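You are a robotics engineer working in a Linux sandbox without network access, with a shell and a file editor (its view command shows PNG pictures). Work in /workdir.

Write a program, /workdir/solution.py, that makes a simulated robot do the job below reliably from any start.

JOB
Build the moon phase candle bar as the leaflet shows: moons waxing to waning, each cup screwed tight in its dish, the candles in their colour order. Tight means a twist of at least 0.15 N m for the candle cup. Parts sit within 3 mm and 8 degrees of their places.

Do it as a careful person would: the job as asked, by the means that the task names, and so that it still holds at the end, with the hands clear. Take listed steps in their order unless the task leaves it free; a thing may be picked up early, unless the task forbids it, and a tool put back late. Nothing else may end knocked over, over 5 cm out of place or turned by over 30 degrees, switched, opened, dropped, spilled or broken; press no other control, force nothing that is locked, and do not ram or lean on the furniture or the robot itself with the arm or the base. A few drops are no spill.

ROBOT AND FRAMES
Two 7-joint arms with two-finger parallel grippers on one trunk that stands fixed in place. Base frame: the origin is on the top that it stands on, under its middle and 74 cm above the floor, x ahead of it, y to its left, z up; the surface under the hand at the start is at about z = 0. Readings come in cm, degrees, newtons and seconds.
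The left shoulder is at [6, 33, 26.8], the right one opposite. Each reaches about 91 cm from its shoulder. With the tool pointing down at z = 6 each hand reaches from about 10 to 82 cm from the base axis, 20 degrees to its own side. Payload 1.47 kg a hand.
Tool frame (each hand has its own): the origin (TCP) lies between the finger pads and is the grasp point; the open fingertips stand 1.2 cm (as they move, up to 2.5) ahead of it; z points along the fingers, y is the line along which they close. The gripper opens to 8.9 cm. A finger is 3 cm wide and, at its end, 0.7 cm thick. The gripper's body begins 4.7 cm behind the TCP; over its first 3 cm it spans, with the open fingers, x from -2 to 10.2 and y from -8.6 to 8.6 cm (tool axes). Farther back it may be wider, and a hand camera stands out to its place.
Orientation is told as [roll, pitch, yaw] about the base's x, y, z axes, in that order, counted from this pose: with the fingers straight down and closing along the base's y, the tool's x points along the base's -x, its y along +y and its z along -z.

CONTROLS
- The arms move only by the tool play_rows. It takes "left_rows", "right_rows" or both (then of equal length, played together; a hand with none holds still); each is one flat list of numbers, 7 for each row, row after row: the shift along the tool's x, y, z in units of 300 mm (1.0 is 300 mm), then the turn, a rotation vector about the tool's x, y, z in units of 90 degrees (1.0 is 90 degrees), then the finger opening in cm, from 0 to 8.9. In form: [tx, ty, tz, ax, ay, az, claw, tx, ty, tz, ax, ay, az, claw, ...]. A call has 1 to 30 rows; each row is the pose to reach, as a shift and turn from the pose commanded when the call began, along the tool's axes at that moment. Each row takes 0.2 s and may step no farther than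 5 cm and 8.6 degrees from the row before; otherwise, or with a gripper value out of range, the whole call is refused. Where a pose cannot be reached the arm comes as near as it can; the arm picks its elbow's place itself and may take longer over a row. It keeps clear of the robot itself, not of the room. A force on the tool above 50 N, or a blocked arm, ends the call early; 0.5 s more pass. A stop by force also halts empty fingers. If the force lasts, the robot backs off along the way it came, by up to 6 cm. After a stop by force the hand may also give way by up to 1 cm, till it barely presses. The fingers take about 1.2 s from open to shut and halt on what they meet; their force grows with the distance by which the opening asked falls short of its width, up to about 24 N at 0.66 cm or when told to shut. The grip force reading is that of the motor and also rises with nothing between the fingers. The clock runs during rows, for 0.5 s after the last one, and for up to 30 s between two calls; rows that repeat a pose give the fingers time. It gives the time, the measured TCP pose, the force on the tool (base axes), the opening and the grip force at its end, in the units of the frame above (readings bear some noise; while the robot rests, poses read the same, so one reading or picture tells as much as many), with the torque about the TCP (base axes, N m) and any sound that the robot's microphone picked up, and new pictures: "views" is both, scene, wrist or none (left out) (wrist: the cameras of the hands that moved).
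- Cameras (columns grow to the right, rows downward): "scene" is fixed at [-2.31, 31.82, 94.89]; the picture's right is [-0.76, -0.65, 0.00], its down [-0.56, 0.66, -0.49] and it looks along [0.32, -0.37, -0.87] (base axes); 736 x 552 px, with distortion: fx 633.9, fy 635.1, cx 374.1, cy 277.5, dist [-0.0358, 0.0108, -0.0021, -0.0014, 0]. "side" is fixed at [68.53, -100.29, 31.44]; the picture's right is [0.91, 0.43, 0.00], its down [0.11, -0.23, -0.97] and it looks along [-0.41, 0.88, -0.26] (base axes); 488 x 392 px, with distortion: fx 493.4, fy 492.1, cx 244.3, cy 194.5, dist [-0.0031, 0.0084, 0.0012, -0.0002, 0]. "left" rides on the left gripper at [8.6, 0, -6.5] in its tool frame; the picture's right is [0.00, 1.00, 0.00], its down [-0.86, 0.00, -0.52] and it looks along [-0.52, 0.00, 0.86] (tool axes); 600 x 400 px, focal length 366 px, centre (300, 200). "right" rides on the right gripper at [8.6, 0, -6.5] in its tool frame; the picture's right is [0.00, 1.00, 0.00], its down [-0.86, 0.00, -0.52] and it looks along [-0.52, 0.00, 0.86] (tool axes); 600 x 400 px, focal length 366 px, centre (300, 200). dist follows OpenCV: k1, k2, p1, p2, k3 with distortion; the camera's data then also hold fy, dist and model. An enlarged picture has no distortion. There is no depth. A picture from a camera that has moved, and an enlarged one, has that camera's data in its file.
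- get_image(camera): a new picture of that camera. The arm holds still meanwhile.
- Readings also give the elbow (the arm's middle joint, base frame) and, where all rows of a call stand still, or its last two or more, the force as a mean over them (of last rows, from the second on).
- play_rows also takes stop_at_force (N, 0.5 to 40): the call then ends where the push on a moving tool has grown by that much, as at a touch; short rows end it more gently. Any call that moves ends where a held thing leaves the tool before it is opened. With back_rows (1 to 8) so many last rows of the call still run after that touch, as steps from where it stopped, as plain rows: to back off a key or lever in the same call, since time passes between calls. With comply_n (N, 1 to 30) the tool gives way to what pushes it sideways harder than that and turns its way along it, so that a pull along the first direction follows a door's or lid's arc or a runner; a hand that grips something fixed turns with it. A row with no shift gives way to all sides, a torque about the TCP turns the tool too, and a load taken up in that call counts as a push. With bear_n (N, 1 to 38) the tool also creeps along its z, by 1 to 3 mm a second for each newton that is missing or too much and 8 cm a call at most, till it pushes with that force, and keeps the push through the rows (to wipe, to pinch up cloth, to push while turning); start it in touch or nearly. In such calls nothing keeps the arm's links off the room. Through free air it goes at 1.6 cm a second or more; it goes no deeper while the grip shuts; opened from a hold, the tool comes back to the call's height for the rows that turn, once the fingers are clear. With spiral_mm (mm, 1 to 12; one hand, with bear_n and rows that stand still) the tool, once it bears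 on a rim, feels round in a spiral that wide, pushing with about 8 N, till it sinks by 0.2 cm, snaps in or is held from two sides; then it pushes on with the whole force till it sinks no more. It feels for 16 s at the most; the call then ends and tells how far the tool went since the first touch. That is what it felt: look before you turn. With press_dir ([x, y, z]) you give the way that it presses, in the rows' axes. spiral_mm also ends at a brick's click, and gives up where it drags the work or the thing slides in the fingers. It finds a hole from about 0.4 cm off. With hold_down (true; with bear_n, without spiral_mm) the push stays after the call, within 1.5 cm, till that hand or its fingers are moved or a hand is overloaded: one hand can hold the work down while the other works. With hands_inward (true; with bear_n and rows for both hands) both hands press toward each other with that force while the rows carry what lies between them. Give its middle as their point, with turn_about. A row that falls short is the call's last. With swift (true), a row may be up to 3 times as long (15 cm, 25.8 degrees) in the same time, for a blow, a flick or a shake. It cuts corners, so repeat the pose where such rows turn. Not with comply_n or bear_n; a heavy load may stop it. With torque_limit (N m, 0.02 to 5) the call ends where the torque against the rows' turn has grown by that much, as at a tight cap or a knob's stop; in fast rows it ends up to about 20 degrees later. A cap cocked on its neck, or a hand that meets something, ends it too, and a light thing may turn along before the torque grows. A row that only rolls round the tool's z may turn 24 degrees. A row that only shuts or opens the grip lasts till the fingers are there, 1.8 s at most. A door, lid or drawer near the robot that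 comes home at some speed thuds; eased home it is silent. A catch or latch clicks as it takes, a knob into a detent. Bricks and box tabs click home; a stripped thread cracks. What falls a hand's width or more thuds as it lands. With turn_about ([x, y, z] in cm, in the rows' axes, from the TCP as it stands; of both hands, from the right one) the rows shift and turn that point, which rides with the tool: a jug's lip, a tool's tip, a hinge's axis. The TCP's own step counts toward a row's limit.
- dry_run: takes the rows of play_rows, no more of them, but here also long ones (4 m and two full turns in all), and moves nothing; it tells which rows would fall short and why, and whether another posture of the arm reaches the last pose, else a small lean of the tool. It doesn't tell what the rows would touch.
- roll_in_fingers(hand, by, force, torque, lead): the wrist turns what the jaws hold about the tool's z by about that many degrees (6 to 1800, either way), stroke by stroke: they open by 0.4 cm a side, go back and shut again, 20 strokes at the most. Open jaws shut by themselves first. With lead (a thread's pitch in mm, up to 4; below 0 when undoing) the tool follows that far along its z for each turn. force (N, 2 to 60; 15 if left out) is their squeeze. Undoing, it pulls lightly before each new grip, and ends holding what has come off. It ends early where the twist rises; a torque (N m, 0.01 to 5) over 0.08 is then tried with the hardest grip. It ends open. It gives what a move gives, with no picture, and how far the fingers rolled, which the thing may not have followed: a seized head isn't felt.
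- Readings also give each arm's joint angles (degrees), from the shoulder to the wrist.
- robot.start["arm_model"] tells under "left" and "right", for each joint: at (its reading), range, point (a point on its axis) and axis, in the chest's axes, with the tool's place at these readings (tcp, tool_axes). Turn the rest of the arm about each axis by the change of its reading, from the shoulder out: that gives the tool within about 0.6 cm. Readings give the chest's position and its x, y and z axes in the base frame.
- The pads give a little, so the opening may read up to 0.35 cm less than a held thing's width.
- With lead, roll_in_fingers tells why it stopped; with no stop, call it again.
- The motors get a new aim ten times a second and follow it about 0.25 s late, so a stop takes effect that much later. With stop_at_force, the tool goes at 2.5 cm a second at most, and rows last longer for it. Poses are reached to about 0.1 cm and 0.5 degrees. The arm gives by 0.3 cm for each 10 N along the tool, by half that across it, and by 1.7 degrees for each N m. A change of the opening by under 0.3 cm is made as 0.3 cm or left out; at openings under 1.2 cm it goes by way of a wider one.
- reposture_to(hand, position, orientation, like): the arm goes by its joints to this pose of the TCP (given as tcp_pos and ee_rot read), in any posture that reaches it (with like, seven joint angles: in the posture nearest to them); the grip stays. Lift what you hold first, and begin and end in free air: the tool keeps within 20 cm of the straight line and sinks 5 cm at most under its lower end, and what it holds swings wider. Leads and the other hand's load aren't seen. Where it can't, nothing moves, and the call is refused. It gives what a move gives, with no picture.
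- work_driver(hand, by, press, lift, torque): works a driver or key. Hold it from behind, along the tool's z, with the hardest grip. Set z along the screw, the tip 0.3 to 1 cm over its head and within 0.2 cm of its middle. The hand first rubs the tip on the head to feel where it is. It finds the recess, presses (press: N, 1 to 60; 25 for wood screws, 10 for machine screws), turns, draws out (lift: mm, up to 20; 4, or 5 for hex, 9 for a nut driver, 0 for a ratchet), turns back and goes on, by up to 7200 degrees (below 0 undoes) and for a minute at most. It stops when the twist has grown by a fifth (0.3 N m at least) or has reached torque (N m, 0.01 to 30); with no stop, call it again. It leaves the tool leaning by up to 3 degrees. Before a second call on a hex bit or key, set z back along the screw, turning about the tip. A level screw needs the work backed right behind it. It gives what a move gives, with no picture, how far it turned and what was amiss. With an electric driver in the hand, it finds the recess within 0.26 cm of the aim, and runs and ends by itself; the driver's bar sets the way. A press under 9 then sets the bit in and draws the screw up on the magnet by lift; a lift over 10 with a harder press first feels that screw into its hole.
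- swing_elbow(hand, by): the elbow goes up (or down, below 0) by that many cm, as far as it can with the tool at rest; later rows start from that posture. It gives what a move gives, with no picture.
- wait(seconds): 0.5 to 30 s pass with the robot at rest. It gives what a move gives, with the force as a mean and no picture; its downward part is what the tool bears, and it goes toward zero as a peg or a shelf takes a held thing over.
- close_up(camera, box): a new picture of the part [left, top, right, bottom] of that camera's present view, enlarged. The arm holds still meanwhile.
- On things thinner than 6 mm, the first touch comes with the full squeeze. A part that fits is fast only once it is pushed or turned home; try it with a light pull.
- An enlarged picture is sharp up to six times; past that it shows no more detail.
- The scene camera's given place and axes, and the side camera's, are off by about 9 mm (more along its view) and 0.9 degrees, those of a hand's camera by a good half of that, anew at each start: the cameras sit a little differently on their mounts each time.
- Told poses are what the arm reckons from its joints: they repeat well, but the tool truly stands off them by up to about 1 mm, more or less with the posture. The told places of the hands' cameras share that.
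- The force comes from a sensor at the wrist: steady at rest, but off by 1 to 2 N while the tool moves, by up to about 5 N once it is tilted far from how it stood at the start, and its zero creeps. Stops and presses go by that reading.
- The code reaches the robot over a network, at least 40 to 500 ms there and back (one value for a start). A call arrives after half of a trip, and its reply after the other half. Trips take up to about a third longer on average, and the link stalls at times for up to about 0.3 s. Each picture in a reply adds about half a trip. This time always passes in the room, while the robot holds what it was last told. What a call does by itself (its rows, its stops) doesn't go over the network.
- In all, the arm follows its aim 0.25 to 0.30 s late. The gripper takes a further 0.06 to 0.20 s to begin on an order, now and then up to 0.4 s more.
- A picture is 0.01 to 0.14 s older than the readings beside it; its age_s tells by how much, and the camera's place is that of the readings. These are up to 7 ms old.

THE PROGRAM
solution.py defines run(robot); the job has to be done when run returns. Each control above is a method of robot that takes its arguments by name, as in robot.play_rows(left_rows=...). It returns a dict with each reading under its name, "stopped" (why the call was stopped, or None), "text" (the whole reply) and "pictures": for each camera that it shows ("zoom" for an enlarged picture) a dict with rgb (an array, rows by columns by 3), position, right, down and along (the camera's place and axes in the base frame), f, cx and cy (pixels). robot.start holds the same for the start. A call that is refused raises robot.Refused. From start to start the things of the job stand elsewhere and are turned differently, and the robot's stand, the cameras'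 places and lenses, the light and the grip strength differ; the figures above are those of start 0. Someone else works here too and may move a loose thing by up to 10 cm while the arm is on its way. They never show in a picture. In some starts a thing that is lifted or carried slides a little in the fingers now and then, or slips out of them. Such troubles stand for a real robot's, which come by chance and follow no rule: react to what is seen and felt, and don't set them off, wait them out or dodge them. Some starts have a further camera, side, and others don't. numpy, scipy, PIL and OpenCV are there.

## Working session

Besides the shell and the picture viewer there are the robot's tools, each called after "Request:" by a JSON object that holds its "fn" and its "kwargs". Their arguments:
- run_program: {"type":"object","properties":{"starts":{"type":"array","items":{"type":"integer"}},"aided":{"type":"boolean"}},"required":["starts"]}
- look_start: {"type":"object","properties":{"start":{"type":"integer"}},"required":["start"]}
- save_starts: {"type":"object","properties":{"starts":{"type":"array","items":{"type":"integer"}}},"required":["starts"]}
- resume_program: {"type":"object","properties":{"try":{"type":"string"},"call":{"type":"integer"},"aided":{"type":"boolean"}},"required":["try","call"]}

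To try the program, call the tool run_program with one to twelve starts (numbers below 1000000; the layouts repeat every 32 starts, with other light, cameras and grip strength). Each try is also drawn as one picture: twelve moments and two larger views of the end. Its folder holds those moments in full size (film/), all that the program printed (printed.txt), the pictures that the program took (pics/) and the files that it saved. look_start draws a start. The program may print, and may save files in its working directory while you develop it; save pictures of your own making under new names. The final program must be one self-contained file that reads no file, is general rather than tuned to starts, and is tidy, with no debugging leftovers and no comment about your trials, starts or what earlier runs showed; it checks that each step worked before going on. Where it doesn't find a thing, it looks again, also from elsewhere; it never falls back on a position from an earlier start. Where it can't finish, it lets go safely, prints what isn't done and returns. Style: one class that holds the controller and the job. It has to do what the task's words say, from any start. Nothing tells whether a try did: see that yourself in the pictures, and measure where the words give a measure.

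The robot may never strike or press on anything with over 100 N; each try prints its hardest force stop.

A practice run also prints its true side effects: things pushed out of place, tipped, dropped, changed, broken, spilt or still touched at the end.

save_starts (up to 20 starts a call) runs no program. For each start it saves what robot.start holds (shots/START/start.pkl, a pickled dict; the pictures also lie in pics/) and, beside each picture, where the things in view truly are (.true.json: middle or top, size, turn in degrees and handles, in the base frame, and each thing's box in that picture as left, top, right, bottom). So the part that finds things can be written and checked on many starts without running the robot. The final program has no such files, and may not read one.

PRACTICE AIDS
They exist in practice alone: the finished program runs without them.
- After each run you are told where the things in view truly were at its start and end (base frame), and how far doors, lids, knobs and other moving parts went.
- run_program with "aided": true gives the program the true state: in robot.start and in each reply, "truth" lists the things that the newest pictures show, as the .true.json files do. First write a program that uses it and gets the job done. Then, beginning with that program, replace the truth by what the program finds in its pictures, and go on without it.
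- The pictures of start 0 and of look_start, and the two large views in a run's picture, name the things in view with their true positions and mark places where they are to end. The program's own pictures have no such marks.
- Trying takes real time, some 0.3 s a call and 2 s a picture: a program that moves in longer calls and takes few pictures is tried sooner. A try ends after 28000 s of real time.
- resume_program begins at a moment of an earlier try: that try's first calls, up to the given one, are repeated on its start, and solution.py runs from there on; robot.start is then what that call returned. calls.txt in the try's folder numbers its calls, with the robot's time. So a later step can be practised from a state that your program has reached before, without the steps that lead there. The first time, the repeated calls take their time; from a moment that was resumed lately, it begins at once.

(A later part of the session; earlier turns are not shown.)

```bash
cd /workdir; python3 -c "
import json,pickle
for s in range(22):
    t=json.load(open(f'shots/{s}/pics/000_scene.true.json'))['things']
    st=pickle.load(open(f'shots/{s}/start.pkl','rb'))
    print(s, list(st['pictures']), 'L',st['left_tcp_pos'],'R',st['right_tcp_pos'], 'sh',st['arm_model']['left']['point'][0],st['arm_model']['right']['point'][0], st['chest position'])
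    for n in ['bar','moon','dish','cup','chime']:
        print('   ',n,' '.join('%s(%.0f,%.0f,%.0f)'%(x['name'][0] if n=='moon' else '',x['centre'][0],x['centre'][1],x['yaw']) for x in t if n in x['name']))
" | grep -v 'cup $'
```

```text
0 ['scene', 'right', 'left', 'side'] L [40.41, 22.56, 27.12] R [36.87, -13.08, 34.72] sh [6.0, 33.0, 0.0] [6.0, -33.0, 0.0] [-0.0, 0.02, 26.79]
    bar (26,-12,-88)
    moon c(39,5,-85) h(38,-46,90) g(38,16,-85) f(39,11,-85) g(38,-41,-90) h(40,0,95) c(38,-34,-90)
    dish (39,29,-113) (12,-21,-16) (46,-44,52) (32,-60,168)
    chime (40,-19,-92) (40,-14,-92) (40,-24,-92) (40,-8,-92)
1 ['scene', 'right', 'left', 'side'] L [39.72, 44.13, 32.85] R [53.06, 2.91, 25.61] sh [6.0, 33.0, 0.0] [6.0, -33.0, 0.0] [-0.0, 0.01, 26.79]
    bar (27,15,-88)
    moon c(39,38,-87) h(39,-18,83) g(39,49,-87) f(39,44,-87) g(40,-12,-97) h(40,33,93) c(40,-5,-97)
    dish (22,65,67) (29,46,-13) (10,5,-126) (39,-30,42)
    chime (44,12,-79) (43,18,-79) (45,7,-79) (42,23,-79)
2 ['scene', 'right', 'left', 'side'] L [44.22, 41.38, 28.73] R [39.06, -3.09, 32.6] sh [6.0, 33.0, 0.0] [6.0, -33.0, 0.0] [-0.02, 0.01, 26.8]
    bar (15,-5,99)
    moon c(40,14,-95) h(29,-32,93) g(41,26,-95) f(40,20,-95) g(29,-27,-87) h(40,10,85) c(28,-20,-87)
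    dish (43,38,178) (30,-8,-20) (24,-50,46) (20,-36,169)
    chime (40,-9,-101) (41,-4,-101) (39,-14,-101) (42,1,-101)
3 ['scene', 'right', 'left', 'side'] L [40.58, 22.29, 32.31] R [52.01, -6.48, 26.97] sh [6.0, 33.0, 0.0] [6.0, -33.0, 0.0] [-0.01, 0.01, 26.79]
    bar (15,-5,89)
    moon c(29,12,-94) h(28,-42,90) g(29,24,-94) f(29,19,-94) g(28,-36,-90) h(28,8,86) c(28,-29,-90)
    dish (2,12,121) (10,23,10) (18,-36,79) (36,-51,-79)
    chime (29,-14,-92) (29,-9,-92) (29,-20,-92) (29,-4,-92)
4 ['scene', 'right', 'left', 'side'] L [37.95, 51.64, 34.2] R [38.85, 4.92, 33.76] sh [6.0, 33.0, 0.0] [6.0, -33.0, 0.0] [-0.01, -0.0, 26.8]
    bar (26,25,-89)
    moon c(37,46,-89) h(41,-9,95) g(37,57,-89) f(37,52,-89) g(40,-3,-85) h(37,42,91) c(40,4,-85)
    dish (47,69,-111) (12,59,9) (13,17,-35) (14,2,-179)
    chime (42,23,-88) (42,28,-88) (42,18,-88) (42,34,-88)
5 ['scene', 'right', 'left', 'side'] L [38.29, 8.1, 34.74] R [40.32, -22.78, 27.29] sh [6.0, 33.0, 0.0] [6.0, -33.0, 0.0] [-0.02, 0.0, 26.78]
    bar (26,-17,-91)
    moon c(38,6,-93) h(41,-45,97) g(39,17,-93) f(39,12,-93) g(40,-39,-83) h(38,2,87) c(39,-32,-83)
    dish (10,-10,-53) (17,26,164) (8,-23,94) (16,-58,55)
    chime (43,-17,-79) (42,-12,-79) (44,-22,-79) (41,-7,-79)
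6 ['scene', 'right', 'left', 'side'] L [46.01, 4.88, 25.68] R [27.69, -66.67, 27.03] sh [6.0, 33.0, 0.0] [6.0, -33.0, 0.0] [0.02, -0.01, 26.8]
    bar (23,-20,-89)
    moon c(34,2,-90) h(40,-51,93) g(34,13,-90) f(34,8,-90) g(39,-46,-87) h(34,-3,90) c(39,-39,-87)
    dish (9,20,165) (4,-18,-162) (7,-50,57) (14,-61,-161)
    chime (37,-23,-100) (38,-18,-100) (36,-28,-100) (38,-13,-100)
7 ['scene', 'right', 'left', 'side'] L [34.96, 17.49, 33.08] R [44.44, -13.0, 28.88] sh [6.0, 33.0, 0.0] [6.0, -33.0, 0.0] [0.01, 0.0, 26.8]
    bar (28,-12,-92)
    moon c(40,9,-84) h(38,-46,90) g(39,20,-84) f(40,15,-84) g(38,-41,-90) h(41,4,96) c(38,-34,-90)
    dish (28,22,59) (20,25,-76) (46,-32,-69) (14,-59,42)
    chime (43,-16,-84) (43,-11,-84) (44,-21,-84) (42,-5,-84)
8 ['scene', 'right', 'left', 'side'] L [47.45, 41.98, 24.49] R [46.09, -4.13, 34.9] sh [6.0, 33.0, 0.0] [6.0, -33.0, 0.0] [0.01, 0.01, 26.81]
    bar (27,-2,-91)
    moon c(38,17,-95) h(39,-36,95) g(39,28,-95) f(39,23,-95) g(39,-31,-85) h(38,12,85) c(38,-24,-85)
    dish (14,13,106) (21,32,106) (9,-22,-1) (54,-29,-51)
    chime (40,-9,-84) (39,-3,-84) (40,-14,-84) (39,2,-84)
9 ['scene', 'right', 'left', 'side'] L [35.66, 29.52, 34.57] R [45.37, -9.19, 27.35] sh [6.0, 33.0, 0.0] [6.0, -33.0, 0.0] [0.0, -0.0, 26.8]
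    bar (27,-6,-90)
    moon c(40,15,-78) h(38,-36,90) g(38,26,-78) f(39,21,-78) g(38,-31,-90) h(41,10,102) c(38,-24,-90)
    dish (18,30,22) (15,9,99) (46,-26,95) (7,-21,-99)
    chime (42,-9,-90) (42,-4,-90) (42,-14,-90) (42,2,-90)
10 ['scene', 'right', 'left', 'side'] L [46.09, -4.41, 22.22] R [33.96, -31.47, 34.42] sh [6.0, 33.0, 0.0] [6.0, -33.0, 0.0] [0.01, 0.01, 26.79]
    bar (26,-26,-90)
    moon c(38,-5,-86) h(39,-59,95) g(37,6,-86) f(38,1,-86) g(38,-53,-85) h(38,-9,94) c(38,-46,-85)
    dish (40,15,97) (46,-9,6) (23,-57,56) (9,-44,138)
    chime (42,-29,-95) (42,-24,-95) (41,-34,-95) (43,-19,-95)
11 ['scene', 'right', 'left', 'side'] L [37.66, 46.52, 33.17] R [38.88, 4.63, 35.12] sh [6.0, 33.0, 0.0] [6.0, -33.0, 0.0] [-0.0, -0.0, 26.79]
    bar (18,-0,-71)
    moon c(38,18,-94) h(38,-38,94) g(39,29,-94) f(39,24,-94) g(38,-32,-86) h(38,13,86) c(38,-25,-86)
    dish (20,39,15) (51,28,-135) (23,-32,-33) (22,-48,-94)
    chime (36,-8,-100) (37,-3,-100) (35,-13,-100) (38,3,-100)
12 ['scene', 'right', 'left', 'side'] L [45.84, 6.63, 25.06] R [39.69, -43.95, 29.63] sh [6.0, 33.0, 0.0] [6.0, -33.0, 0.0] [-0.01, -0.0, 26.79]
    bar (26,-27,-89)
    moon c(40,1,-88) h(37,-57,87) g(39,12,-88) f(39,7,-88) g(37,-51,-93) h(40,-4,92) c(38,-44,-93)
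    dish (25,12,48) (10,-3,-15) (12,-44,-79) (26,-61,-83)
    chime (40,-30,-90) (40,-24,-90) (40,-35,-90) (40,-19,-90)
13 ['scene', 'right', 'left', 'side'] L [38.73, -5.96, 28.06] R [18.62, -71.0, 26.08] sh [6.0, 33.0, 0.0] [6.0, -33.0, 0.0] [0.01, -0.02, 26.8]
    bar (23,-31,-89)
    moon c(35,-9,-92) h(34,-62,90) g(35,2,-92) f(35,-3,-92) g(34,-56,-90) h(35,-14,88) c(34,-49,-90)
    dish (50,-7,-159) (0,-20,-144) (8,-70,134) (42,-61,110)
    chime (37,-32,-96) (37,-27,-96) (36,-37,-96) (38,-22,-96)
14 ['scene', 'right', 'left', 'side'] L [41.71, 20.05, 27.55] R [35.55, -16.44, 34.44] sh [6.0, 33.0, 0.0] [6.0, -33.0, 0.0] [0.0, -0.01, 26.81]
    bar (25,-10,-89)
    moon c(38,12,-90) h(42,-41,76) g(38,23,-90) f(38,18,-90) g(43,-36,-104) h(38,7,90) c(45,-29,-104)
    dish (55,12,3) (26,28,-84) (8,-9,-59) (9,-23,138)
    chime (36,-11,-94) (36,-6,-94) (36,-16,-94) (37,-1,-94)
15 ['scene', 'right', 'left', 'side'] L [35.03, 52.73, 35.19] R [46.28, 0.16, 31.09] sh [6.0, 33.0, 0.0] [6.0, -33.0, 0.0] [0.0, 0.01, 26.79]
    bar (27,8,-88)
    moon c(38,27,-90) h(38,-26,90) g(38,38,-90) f(38,33,-90) g(38,-21,-90) h(38,22,90) c(38,-14,-90)
    dish (11,14,-36) (52,38,-107) (13,0,-73) (48,-31,-75)
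    chime (41,2,-78) (40,8,-78) (42,-3,-78) (38,13,-78)
16 ['scene', 'right', 'left', 'side'] L [37.82, 51.73, 30.54] R [46.21, 1.48, 30.45] sh [6.0, 33.0, 0.0] [6.0, -33.0, 0.0] [-0.0, -0.01, 26.8]
    bar (24,13,-91)
    moon c(40,39,-108) h(40,-14,88) g(44,50,-108) f(42,45,-108) g(40,-8,-92) h(39,35,72) c(41,-1,-92)
    dish (40,59,7) (2,43,108) (22,-15,145) (4,-10,7)
    chime (38,14,-82) (37,19,-82) (39,9,-82) (37,24,-82)
17 ['scene', 'right', 'left', 'side'] L [36.01, 15.39, 33.33] R [43.5, -15.81, 26.35] sh [6.0, 33.0, 0.0] [6.0, -33.0, 0.0] [-0.01, 0.0, 26.8]
    bar (27,-8,-89)
    moon c(38,2,-90) h(37,-52,92) g(38,13,-90) f(38,8,-90) g(37,-46,-88) h(38,-3,90) c(36,-39,-88)
    dish (26,27,124) (53,4,99) (13,-22,-117) (32,-63,-37)
    chime (40,-24,-92) (40,-19,-92) (40,-30,-92) (40,-14,-92)
18 ['scene', 'right', 'left', 'side'] L [34.46, 47.61, 33.35] R [51.22, 2.67, 27.95] sh [6.0, 33.0, 0.0] [6.0, -33.0, 0.0] [0.02, 0.02, 26.81]
    bar (27,12,-91)
    moon c(38,37,-90) h(49,-5,98) g(38,48,-90) f(38,43,-90) g(48,1,-82) h(38,32,90) c(47,8,-82)
    dish (20,52,44) (46,26,-15) (42,-17,-175) (10,4,-128)
    chime (38,10,-86) (38,16,-86) (38,5,-86) (37,21,-86)
19 ['scene', 'right', 'left', 'side'] L [46.11, 4.18, 22.25] R [15.42, -71.98, 28.5] sh [6.0, 33.0, 0.0] [6.0, -33.0, 0.0] [-0.0, 0.01, 26.8]
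    bar (23,-24,-89)
    moon c(35,4,-83) h(35,-56,96) g(34,15,-83) f(35,10,-83) g(34,-50,-84) h(36,-0,97) c(34,-43,-84)
    dish (30,27,127) (12,11,9) (19,-51,20) (3,-45,-106)
    chime (35,-21,-86) (34,-16,-86) (35,-26,-86) (34,-11,-86)
20 ['scene', 'right', 'left', 'side'] L [44.25, 13.58, 28.25] R [40.39, -22.61, 26.39] sh [6.0, 33.0, 0.0] [6.0, -33.0, 0.0] [0.01, -0.01, 26.81]
    bar (27,-15,-91)
    moon c(38,10,-89) h(46,-46,82) g(38,21,-89) f(38,16,-89) g(47,-40,-98) h(38,5,91) c(48,-33,-98)
    dish (47,5,-125) (11,-9,32) (22,-56,167) (33,-46,22)
    chime (42,-18,-101) (43,-12,-101) (41,-23,-101) (44,-7,-101)
21 ['scene', 'right', 'left', 'side'] L [37.25, 12.14, 33.1] R [39.86, -23.47, 28.99] sh [6.0, 33.0, 0.0] [6.0, -33.0, 0.0] [-0.0, 0.0, 26.82]
    bar (27,-15,-91)
    moon c(38,8,-92) h(38,-47,85) g(38,19,-92) f(38,14,-92) g(38,-41,-95) h(38,3,88) c(39,-34,-95)
    dish (18,28,-67) (52,5,-143) (19,-49,158) (51,-56,26)
    chime (40,-18,-112) (42,-13,-112) (38,-22,-112) (44,-8,-112)
```

```bash
cd /workdir; cat > explib.py <<'EOF'
import numpy as np, cv2, pickle
from scipy.spatial.transform import Rotation as Rot
R0 = np.diag([-1., 1., -1.])
def rpy2R(rpy): return Rot.from_euler('xyz', rpy, degrees=True).as_matrix() @ R0
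def R2rpy(R): return Rot.from_matrix(R @ R0.T).as_euler('xyz', degrees=True)
class X:
    def __init__(s, robot):
        s.r = robot; s.last = robot.start
        s.claw = {h: min(8.9, s.last[h+'_grip_width']) for h in ('left','right')}
        s.n = 0
    def pose(s, h): return np.array(s.last[h+'_tcp_pos'], float), rpy2R(s.last[h+'_ee_rot'])
    def note(s, rep):
        if 'left_tcp_pos' in rep: s.last = rep
        return rep
    def move(s, h, p, R=None, claw=None, step=4.5, astep=8.0, **kw):
        p0, Ra = s.pose(h)
        if R is None: R = Ra
        if claw is not None: s.claw[h] = claw
        d = Ra.T @ (np.array(p, float) - p0); rv = Rot.from_matrix(Ra.T @ R).as_rotvec(degrees=True)
        n = int(max(1, np.ceil(np.linalg.norm(d)/step), np.ceil(np.linalg.norm(rv)/astep)))
        if n > 30:
            s.move(h, p0 + Ra @ d/2, Ra @ Rot.from_rotvec(rv/2, degrees=True).as_matrix(), step=step, astep=astep)
            return s.move(h, p, R, step=step, astep=astep, **kw)
        rows = []
        for i in range(1, n+1): rows += list(d*i/n/30) + list(rv*i/n/90) + [s.claw[h]]
        rep = s.note(s.r.play_rows(**{h+'_rows': [float(x) for x in rows]}, **kw))
        if rep['stopped']: print('stopped', rep['stopped'])
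        return rep
    def save(s, name, pic):
        cv2.imwrite(name+'.png', pic['rgb'][..., ::-1])
        pickle.dump(pic, open(name+'.pkl', 'wb'))
    def img(s, cam, name):
        rep = s.r.get_image(camera=cam); pic = rep['pictures'][cam]; s.save(name, pic); return pic
    def zoom(s, cam, box, name):
        rep = s.r.close_up(camera=cam, box=box); pic = rep['pictures']['zoom']; s.save(name, pic); return pic
EOF
cat explib.py > solution.py; cat >> solution.py <<'EOF'
def run(robot):
    x = X(robot)
    print([a for a in dir(robot) if not a.startswith('_')])
    print(robot.start.keys())
    print(robot.start.get('truth'))
    rep = x.move('right', [40, -13, 36], rpy2R([0, -25, 0]))
    print(rep['text'])
    x.img('right', 'a')
    for i, b in enumerate([[100,0,300,133],[300,0,500,133],[100,120,300,253],[300,120,500,253]]):
        p = x.zoom('right', b, 'z%d' % i)
    print({k: (v if k != 'rgb' else v.shape) for k, v in p.items()})
    x.zoom('scene', [100, 0, 400, 290], 'sz')
EOF
```

```text
(no output)
```

Request:
{"fn": "run_program", "kwargs": {"starts": [0], "aided": true}}

```text
start 0: the program ran to its end; ended at 4 s after 7 calls; force stops 0; side effects: none; picture: runs/003_start0/film.png
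truly, at the start (base frame, cm): candle bar middle [26.5, -11.5, 1.7], turned -88.0 degrees; crescent moon middle [39.4, 4.6, 4.1], turned -85.0 degrees; half moon middle [38.5, -46.5, 4.1], turned 90.0 degrees; gibbous moon middle [38.5, 15.8, 4.1], turned -85.0 degrees; full moon middle [38.9, 10.7, 4.1], turned -85.0 degrees; gibbous moon middle [38.5, -40.6, 4.1], turned -90.0 degrees; half moon middle [39.8, 0.1, 4.1], turned 95.0 degrees; crescent moon middle [38.5, -33.6, 4.1], turned -90.0 degrees; drip dish middle [38.8, 28.7, 0.6], turned -113.0 degrees; drip dish middle [11.7, -20.6, 0.6], turned -16.0 degrees; drip dish middle [46.4, -43.7, 0.6], turned 52.0 degrees; drip dish middle [32.5, -60.0, 0.6], turned 168.0 degrees; chime candle middle [39.8, -18.8, 5.6], turned -92.0 degrees; chime candle middle [40.0, -13.6, 5.6], turned -92.0 degrees; chime candle middle [39.5, -24.0, 5.6], turned -92.0 degrees; chime candle middle [40.2, -8.4, 5.6], turned -92.0 degrees
truly, at the end (base frame, cm): candle bar middle [26.5, -11.5, 1.7], turned -88.0 degrees; crescent moon middle [39.4, 4.6, 4.1], turned -85.0 degrees; half moon middle [38.5, -46.5, 4.1], turned 90.0 degrees; gibbous moon middle [38.5, 15.8, 4.1], turned -85.0 degrees; full moon middle [38.9, 10.7, 4.1], turned -85.0 degrees; gibbous moon middle [38.5, -40.6, 4.1], turned -90.0 degrees; half moon middle [39.8, 0.1, 4.1], turned 95.0 degrees; crescent moon middle [38.5, -33.6, 4.1], turned -90.0 degrees; drip dish middle [38.8, 28.7, 0.6], turned -113.0 degrees; drip dish middle [11.7, -20.6, 0.6], turned -16.0 degrees; drip dish middle [46.4, -43.7, 0.6], turned 52.0 degrees; drip dish middle [32.5, -60.0, 0.6], turned 168.0 degrees; chime candle middle [39.8, -18.8, 5.6], turned -92.0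 degrees; chime candle middle [40.0, -13.6, 5.6], turned -92.0 degrees; chime candle middle [39.5, -24.0, 5.6], turned -92.0 degrees; chime candle middle [40.2, -8.4, 5.6], turned -92.0 degrees
4], 'yaw': -85.0, 'tilt': 0, 'foot_top_z': [0.9, 7.3]}, {'name': 'gibbous moon', 'centre': [38.5, -40.6, 4.1], 'size': [3.9, 1.0, 6.4], 'yaw': -90.0, 'tilt': 0, 'foot_top_z': [0.9, 7.3]}, {'name': 'half moon', 'centre': [39.8, 0.1, 4.1], 'size': [3.9, 1.0, 6.4], 'yaw': 95.0, 'tilt': 0, 'foot_top_z': [0.9, 7.3]}, {'name': 'crescent moon', 'centre': [38.5, -33.6, 4.1], 'size': [3.9, 1.0, 6.4], 'yaw': -90.0, 'tilt': 0, 'foot_top_z': [0.9, 7.3]}, {'name': 'drip dish', 'centre': [38.8, 28.7, 0.6], 'size': [5.2, 5.2, 1.1], 'yaw': -113.0, 'tilt': 0, 'foot_top_z': [0.0, 1.1]}, {'name': 'drip dish', 'centre': [11.7, -20.6, 0.6], 'size': [5.2, 5.2, 1.1], 'yaw': -16.0, 'tilt': 0, 'foot_top_z': [0.0, 1.1]}, {'name': 'drip dish', 'centre': [46.4, -43.7, 0.6], 'size': [5.2, 5.2, 1.1], 'yaw': 52.0, 'tilt': 0, 'foot_top_z': [0.0, 1.1]}, {'name': 'drip dish', 'centre': [32.5, -60.0, 0.6], 'size': [5.2, 5.2, 1.1], 'yaw': 168.0, 'tilt': 0, 'foot_top_z': [0.0, 1.1]}, {'name': 'chime candle', 'centre': [39.8, -18.8, 5.6], 'size': [1.3, 1.3, 10.0], 'yaw': -92.0, 'tilt': 0, 'foot_top_z': [0.6, 10.6]}, {'name': 'chime candle', 'centre': [40.0, -13.6, 5.6], 'size': [1.3, 1.3, 10.0], 'yaw': -92.0, 'tilt': 0, 'foot_top_z': [0.6, 10.6]}, {'name': 'chime candle', 'centre': [39.5, -24.0, 5.6], 'size': [1.3, 1.3, 10.0], 'yaw': -92.0, 'tilt': 0, 'foot_top_z': [0.6, 10.6]}, {'name': 'chime candle', 'centre': [40.2, -8.4, 5.6], 'size': [1.3, 1.3, 10.0], 'yaw': -92.0, 'tilt': 0, 'foot_top_z': [0.6, 10.6]}]
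t: 1.6
left_tcp_pos: [40.4, 22.56, 27.11]
left_ee_rot: [0.0, 0.0, 0.0]
left_ft_force: [0.0, -0.1, 0.1]
left_wrist_torque: [0.01, -0.01, 0.0]
left_grip_width: 8.87
left_gripper_force: 0.1
left_joint angles: [36.9, -24.0, -17.1, 132.0, -7.2, 71.1, -156.5]
left_elbow: [1.1, 38.6, 55.58]
right_tcp_pos: [40.0, -12.95, 36.04]
right_ee_rot: [-0.2, -25.2, 0.1]
right_ft_force: [-0.5, 0.2, -0.2]
right_wrist_torque: [-0.03, -0.09, 0.0]
right_grip_width: 8.87
right_gripper_force: 0.1
right_joint angles: [55.3, -33.3, -12.5, 131.6, -26.9, 64.5, -128.1]
right_elbow: [0.2, -43.4, 54.1]
right joints allow a turn about the tool's z of: [360.0, -70.0]
chest position: [-0.0, 0.02, 26.79]
chest axes: [[1.0, 0.0, 0.0], [0.0, 1.0, 0.0], [0.0, 0.0, 1.0]]
{'position': array([ 29.43, -12.9 ,  38.16]), 'right': array([ 0.001 ,  1.    , -0.0013]), 'down': array([5.547e-01, 5.000e-04, 8.321e-01]), 'along': array([ 0.8321, -0.0016, -0.5547]), 'f': 1098.8, 'cx': 0.0, 'cy': 240.5, 'age_s': 0.026, 'rgb': (400, 600, 3)}
```

```bash
cd /workdir; ls -R runs | head -60; cat runs/003_start0/calls.txt; head -c 1500 runs/003_start0/printed.txt
```

```text
runs:
003_start0

runs/003_start0:
a.pkl
a.png
calls.txt
film
film.png
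pics
printed.txt
solution.py
sz.pkl
sz.png
z0.pkl
z0.png
z1.pkl
z1.png
z2.pkl
z2.png
z3.pkl
z3.png

runs/003_start0/film:
00_0s.png
01_0s.png
02_0s.png
03_0s.png
04_0s.png
05_0s.png
06_4s.png
07_4s.png
08_4s.png
09_4s.png
10_4s.png
11_4s.png

runs/003_start0/pics:
000_left.json
000_left.png
000_right.json
000_right.png
000_scene.json
000_scene.png
000_side.json
000_side.png
002_right.json
002_right.png
003_zoom.json
003_zoom.png
004_zoom.json
004_zoom.png
005_zoom.json
005_zoom.png
006_zoom.json
006_zoom.png
007_zoom.json
007_zoom.png
1 1.6 s play_rows
2 1.9 s get_image
3 2.2 s close_up
4 2.6 s close_up
5 3.0 s close_up
6 3.3 s close_up
7 3.7 s close_up
['Refused', 'start']
dict_keys(['stopped', 'text', 't', 'left_tcp_pos', 'left_ee_rot', 'left_ft_force', 'left_wrist_torque', 'left_grip_width', 'left_gripper_force', 'left_joint angles', 'left_elbow', 'right_tcp_pos', 'right_ee_rot', 'right_ft_force', 'right_wrist_torque', 'right_grip_width', 'right_gripper_force', 'right_joint angles', 'right_elbow', 'chest position', 'chest axes', 'truth', 'pictures', 'arm_model'])
[{'name': 'candle bar', 'centre': [26.5, -11.5, 1.7], 'size': [42.0, 11.6, 3.4], 'yaw': -88.0, 'tilt': 0, 'foot_top_z': [0.0, 3.4]}, {'name': 'crescent moon', 'centre': [39.4, 4.6, 4.1], 'size': [3.9, 1.0, 6.4], 'yaw': -85.0, 'tilt': 0, 'foot_top_z': [0.9, 7.3]}, {'name': 'half moon', 'centre': [38.5, -46.5, 4.1], 'size': [3.9, 1.0, 6.4], 'yaw': 90.0, 'tilt': 0, 'foot_top_z': [0.9, 7.3]}, {'name': 'gibbous moon', 'centre': [38.5, 15.8, 4.1], 'size': [3.9, 1.0, 6.4], 'yaw': -85.0, 'tilt': 0, 'foot_top_z': [0.9, 7.3]}, {'name': 'full moon', 'centre': [38.9, 10.7, 4.1], 'size': [5.0, 1.0, 6.4], 'yaw': -85.0, 'tilt': 0, 'foot_top_z': [0.9, 7.3]}, {'name': 'gibbous moon', 'centre': [38.5, -40.6, 4.1], 'size': [3.9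, 1.0, 6.4], 'yaw': -90.0, 'tilt': 0, 'foot_top_z': [0.9, 7.3]}, {'name': 'half moon', 'centre': [39.8, 0.1, 4.1], 'size': [3.9, 1.0, 6.4], 'yaw': 95.0, 'tilt': 0, 'foot_top_z': [0.9, 7.3]}, {'name': 'crescent moon', 'centre': [38.5, -33.6, 4.1], 'size': [3.9, 1.0, 6.4], 'yaw': -90.0, 'tilt': 0, 'foot_top_z': [0.9, 7.3]}, {'name': 'drip dish', 'centre': [38.8
```

```bash
cd /workdir; cat > mont.py <<'EOF'
import sys
from PIL import Image
# usage: mont.py out cols [-r] [-s scale] files...
a=sys.argv[1:]; out=a[0]; cols=int(a[1]); a=a[2:]; rot=False; sc=1
while a[0] in('-r','-s'):
    if a[0]=='-r': rot=True; a=a[1:]
    else: sc=float(a[1]); a=a[2:]
ims=[Image.open(f).convert('RGB') for f in a]
if rot: ims=[i.rotate(180) for i in ims]
if sc!=1: ims=[i.resize((int(i.width*sc),int(i.height*sc)),Image.LANCZOS) for i in ims]
w=max(i.width for i in ims);h=max(i.height for i in ims)
M=Image.new('RGB',(w*cols,h*((len(ims)+cols-1)//cols)))
for k,i in enumerate(ims): M.paste(i,(w*(k%cols),h*(k//cols)))
M.save(out)
EOF
r=runs/003_start0; python3 mont.py tmp/m.png 2 -r $r/z3.png $r/z2.png $r/z1.png $r/z0.png $r/a.png
```

```text
(no output)
```

View /workdir/tmp/m.png

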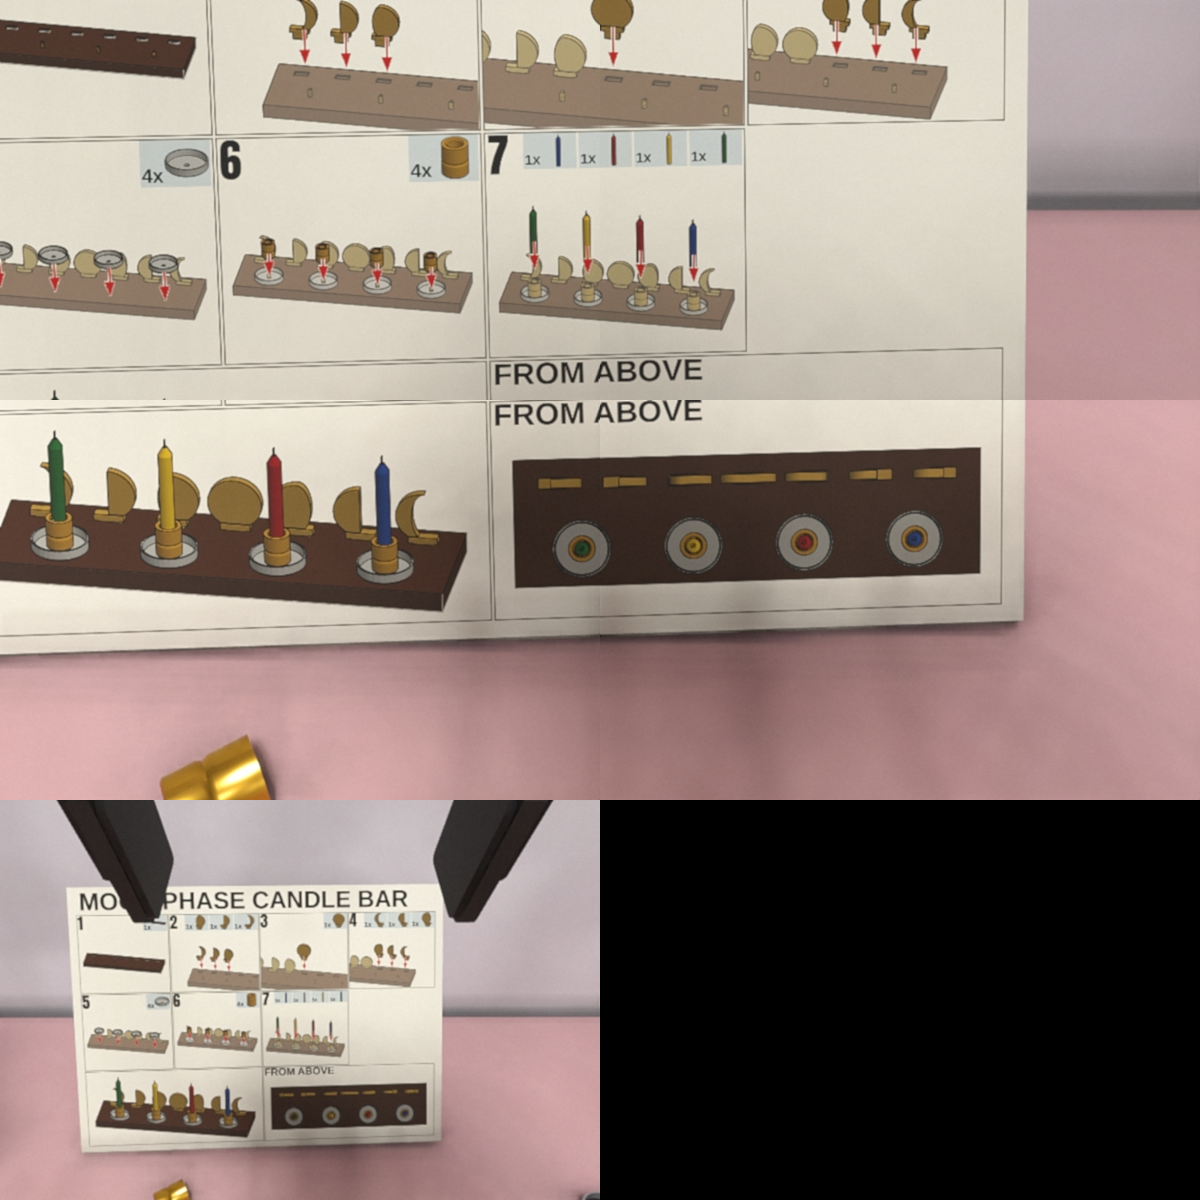

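View /workdir/runs/003_start0/film.png

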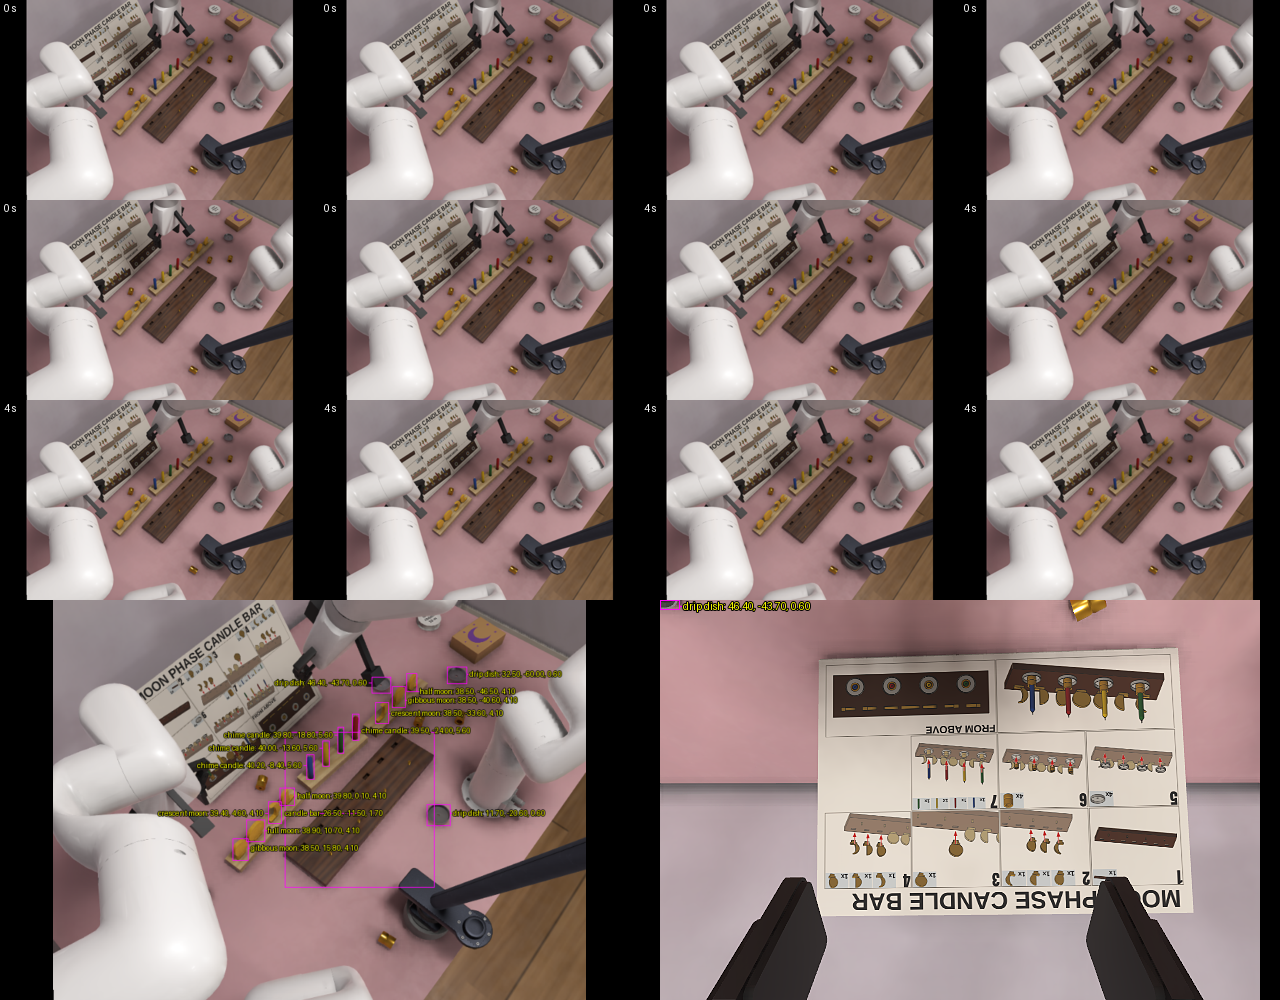

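```bash
cd /workdir; cat explib.py > solution.py; cat >> solution.py <<'EOF'
def proj(pic, P):
    d = np.array(P, float) - pic['position']; z = d @ pic['along']
    return pic['cx'] + pic['f'] * (d @ pic['right']) / z, pic['cy'] + pic['f'] * (d @ pic['down']) / z
def zoomat(x, cam, pic, P, w, name):
    u, v = proj(pic, P)
    u = min(max(u, w/2), 600 - w/2); v = min(max(v, w/3), 400 - w/3)
    return x.zoom(cam, [int(u - w/2), int(v - w/3), int(u + w/2), int(v + w/3)], name)
def run(robot):
    x = X(robot)
    x.move('right', [42, -13, 36], rpy2R([0, -18, 0]))
    p = x.img('right', 'a')
    x.zoom('right', [90, 210, 300, 350], 'l1'); x.zoom('right', [300, 210, 510, 350], 'l2')
    # moons on the left rack from the front
    x.move('left', [36, 8, 22], rpy2R([0, -10, 0]))
    x.move('left', [30, 8, 14], rpy2R([0, -30, 0]))
    p = x.img('left', 'b')
    for i, P in enumerate([[39.8, .1, 4], [39.4, 4.6, 4], [38.9, 10.7, 4], [38.5, 15.8, 4]]):
        zoomat(x, 'left', p, P, 200, 'b%d' % i)
    x.move('left', [40, 22, 27], rpy2R([0, 0, 0]))
    x.move('right', [30, -16, 30], rpy2R([0, 0, 0]))
    x.move('right', [30, -16, 16], rpy2R([0, -30, 0]))
    p = x.img('right', 'c')
    zoomat(x, 'right', p, [39.8, -18.8, 5.6], 260, 'c0')
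    x.move('right', [30, -40, 16], rpy2R([0, -30, 0]))
    p = x.img('right', 'd')
    for i, P in enumerate([[38.5, -33.6, 4], [38.5, -40.6, 4], [38.5, -46.5, 4]]):
        zoomat(x, 'right', p, P, 200, 'd%d' % i)
    x.move('right', [30, -42, 16], rpy2R([0, 20, 0]))
    p = x.img('right', 'e')
    x.move('right', [26, -12, 16], rpy2R([0, 15, 0]))
    p = x.img('right', 'f')
    zoomat(x, 'right', p, [24, -6.5, 2.5], 120, 'f0')
    zoomat(x, 'right', p, [30, -11.5, 2], 120, 'f1')
EOF
```

```text
(no output)
```

Request:
{"fn": "run_program", "kwargs": {"starts": [0]}}

```text
start 0: the program ran to its end; ended at 24 s after 27 calls; force stops 0; side effects: none; picture: runs/004_start0/film.png
truly, at the start (base frame, cm): candle bar middle [26.5, -11.5, 1.7], turned -88.0 degrees; crescent moon middle [39.4, 4.6, 4.1], turned -85.0 degrees; half moon middle [38.5, -46.5, 4.1], turned 90.0 degrees; gibbous moon middle [38.5, 15.8, 4.1], turned -85.0 degrees; full moon middle [38.9, 10.7, 4.1], turned -85.0 degrees; gibbous moon middle [38.5, -40.6, 4.1], turned -90.0 degrees; half moon middle [39.8, 0.1, 4.1], turned 95.0 degrees; crescent moon middle [38.5, -33.6, 4.1], turned -90.0 degrees; drip dish middle [38.8, 28.7, 0.6], turned -113.0 degrees; drip dish middle [11.7, -20.6, 0.6], turned -16.0 degrees; drip dish middle [46.4, -43.7, 0.6], turned 52.0 degrees; drip dish middle [32.5, -60.0, 0.6], turned 168.0 degrees; chime candle middle [39.8, -18.8, 5.6], turned -92.0 degrees; chime candle middle [40.0, -13.6, 5.6], turned -92.0 degrees; chime candle middle [39.5, -24.0, 5.6], turned -92.0 degrees; chime candle middle [40.2, -8.4, 5.6], turned -92.0 degrees
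truly, at the end (base frame, cm): candle bar middle [26.5, -11.5, 1.7], turned -88.0 degrees; crescent moon middle [39.4, 4.6, 4.1], turned -85.0 degrees; half moon middle [38.5, -46.5, 4.1], turned 90.0 degrees; gibbous moon middle [38.5, 15.8, 4.1], turned -85.0 degrees; full moon middle [38.9, 10.7, 4.1], turned -85.0 degrees; gibbous moon middle [38.5, -40.6, 4.1], turned -90.0 degrees; half moon middle [39.8, 0.1, 4.1], turned 95.0 degrees; crescent moon middle [38.5, -33.6, 4.1], turned -90.0 degrees; drip dish middle [38.8, 28.7, 0.6], turned -113.0 degrees; drip dish middle [11.7, -20.6, 0.6], turned -16.0 degrees; drip dish middle [46.4, -43.7, 0.6], turned 52.0 degrees; drip dish middle [32.5, -60.0, 0.6], turned 168.0 degrees; chime candle middle [39.8, -18.8, 5.6], turned -92.0 degrees; chime candle middle [40.0, -13.6, 5.6], turned -92.0 degrees; chime candle middle [39.5, -24.0, 5.6], turned -92.0 degrees; chime candle middle [40.2, -8.4, 5.6], turned -92.0 degrees
```

```bash
cd /workdir; r=runs/004_start0; python3 mont.py tmp/m.png 2 -r $r/l2.png $r/l1.png $r/b.png $r/b0.png $r/b1.png $r/b2.png $r/b3.png $r/c0.png;  python3 mont.py tmp/m2.png 2 -r $r/d.png $r/d0.png $r/d1.png $r/d2.png $r/e.png $r/f.png $r/f0.png $r/f1.png
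```

```text
(no output)
```

View /workdir/tmp/m.png

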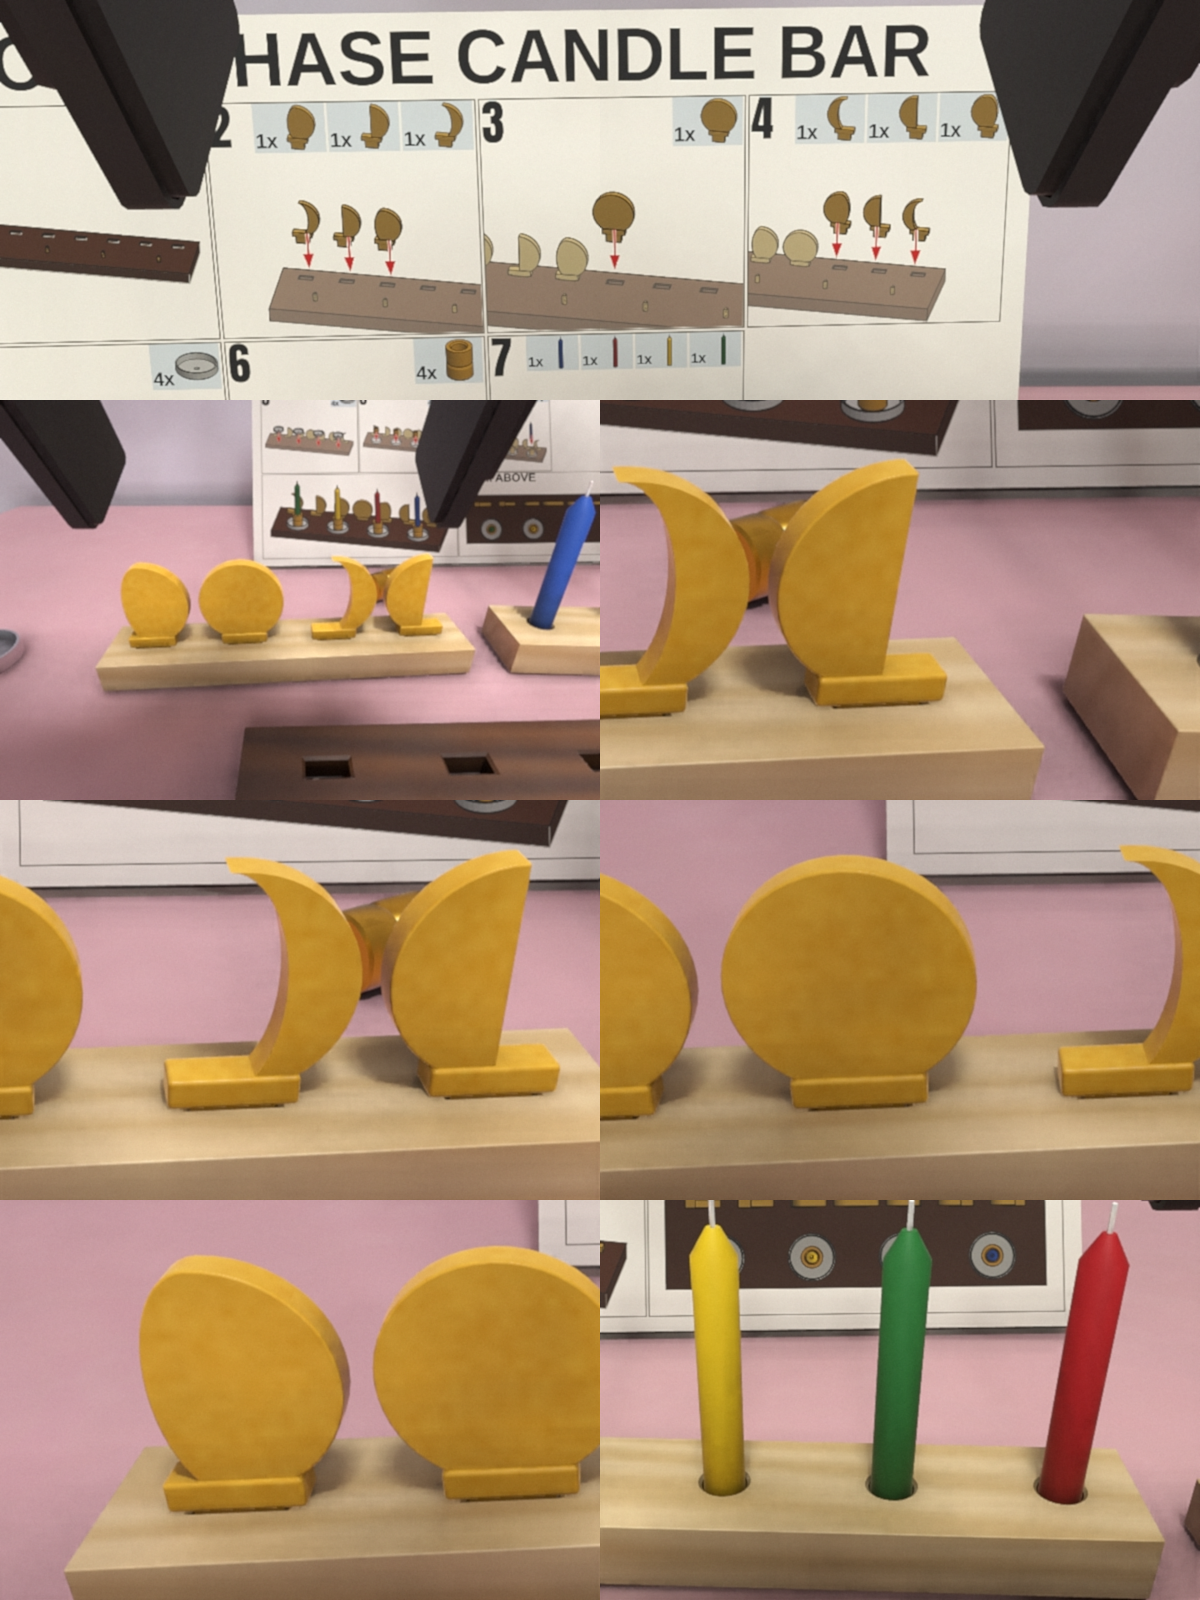

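View /workdir/tmp/m2.png

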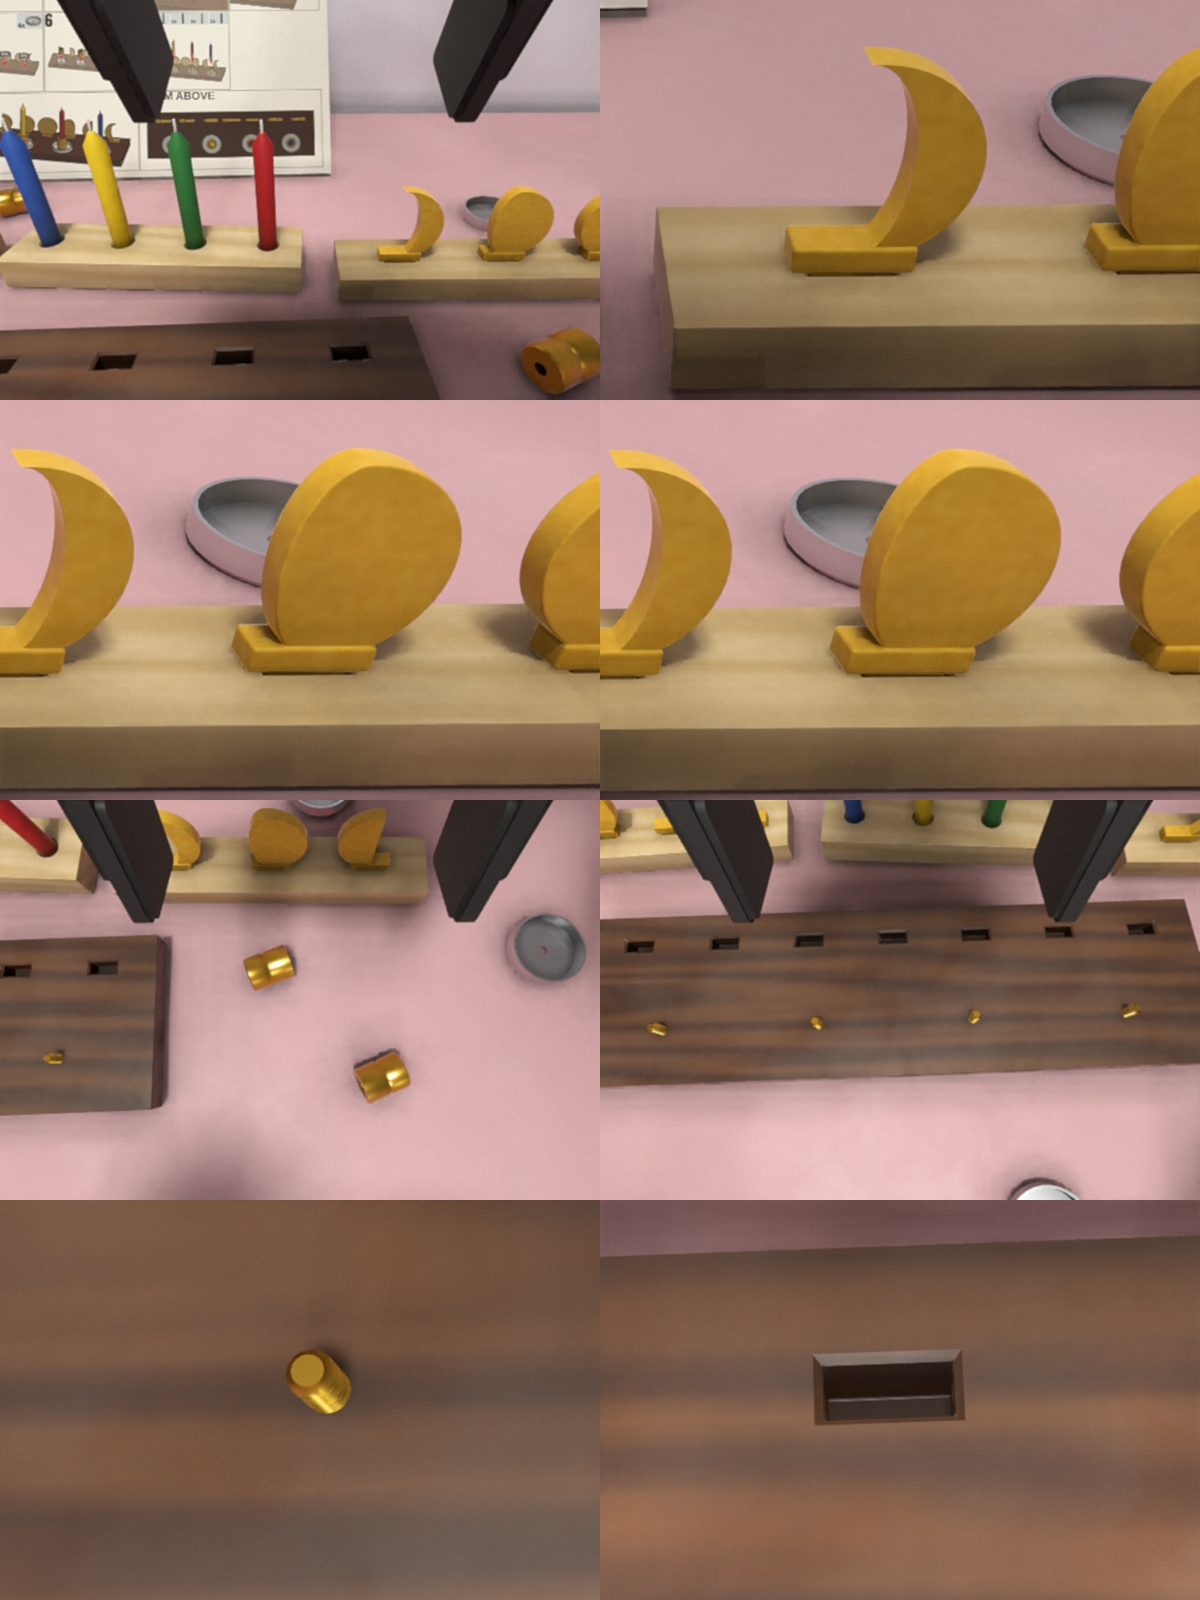

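```bash
cd /workdir; cat explib.py > solution.py; cat >> solution.py <<'EOF'
def run(robot):
    x = X(robot)
    x.move('right', [28, -10, 30], rpy2R([0, 0, 0]))
    x.move('right', [28, -10, 20], rpy2R([0, 0, 0]))
    x.move('left', [30, 28, 30], rpy2R([0, 0, -90]))
    Rl = Rot.from_euler('z', -90, degrees=True).as_matrix() @ rpy2R([0, -59, 0])
    rep = x.move('left', [27, 16, 24], Rl)
    print(rep['text'])
    for k, (yaw, claw) in enumerate([(0, 8.9), (0, 2.4), (90, 8.9), (90, 5.2), (90, 2.4), (90, 0.0)]):
        x.move('right', [28, -10, 20], rpy2R([0, 0, yaw]), claw=claw)
        rep = x.move('right', [28, -10, 20], rpy2R([0, 0, yaw]), claw=claw)
        print(k, rep['right_tcp_pos'], rep['right_ee_rot'], rep['right_grip_width'], rep['right_gripper_force'])
        x.img('left', 'g%d' % k)
        x.zoom('left', [200, 130, 400, 263], 'gz%d' % k)
        x.img('right', 'r%d' % k)
    rep = robot.dry_run(right_rows=[0,0,0,0,0,0,2, 0.5,0,0,0,0,0,2, 0.7,0,0,0,0,0,2, 0,2,0,0,0,0,2, 0,2.5,0,0,0,0,2])
    print({k: v for k, v in rep.items()})
    rep = robot.dry_run(right_rows=[0,0,0.1,0,0,0,2])
    print({k: v for k, v in rep.items()})
    rep = robot.dry_run(right_rows=[0,0,0.1,0,0,1,2, 0,0,0.1,0,0,2,2, 0,0,0.1,0,0,3,2])
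    print({k: v for k, v in rep.items()})
    rep = robot.dry_run(right_rows=[0,0,0.1,0,0,-1,2, 0,0,0.1,0,0,-2,2, 0,0,0.1,0,0,-3,2])
    print({k: v for k, v in rep.items()})
EOF
```

```text
(no output)
```

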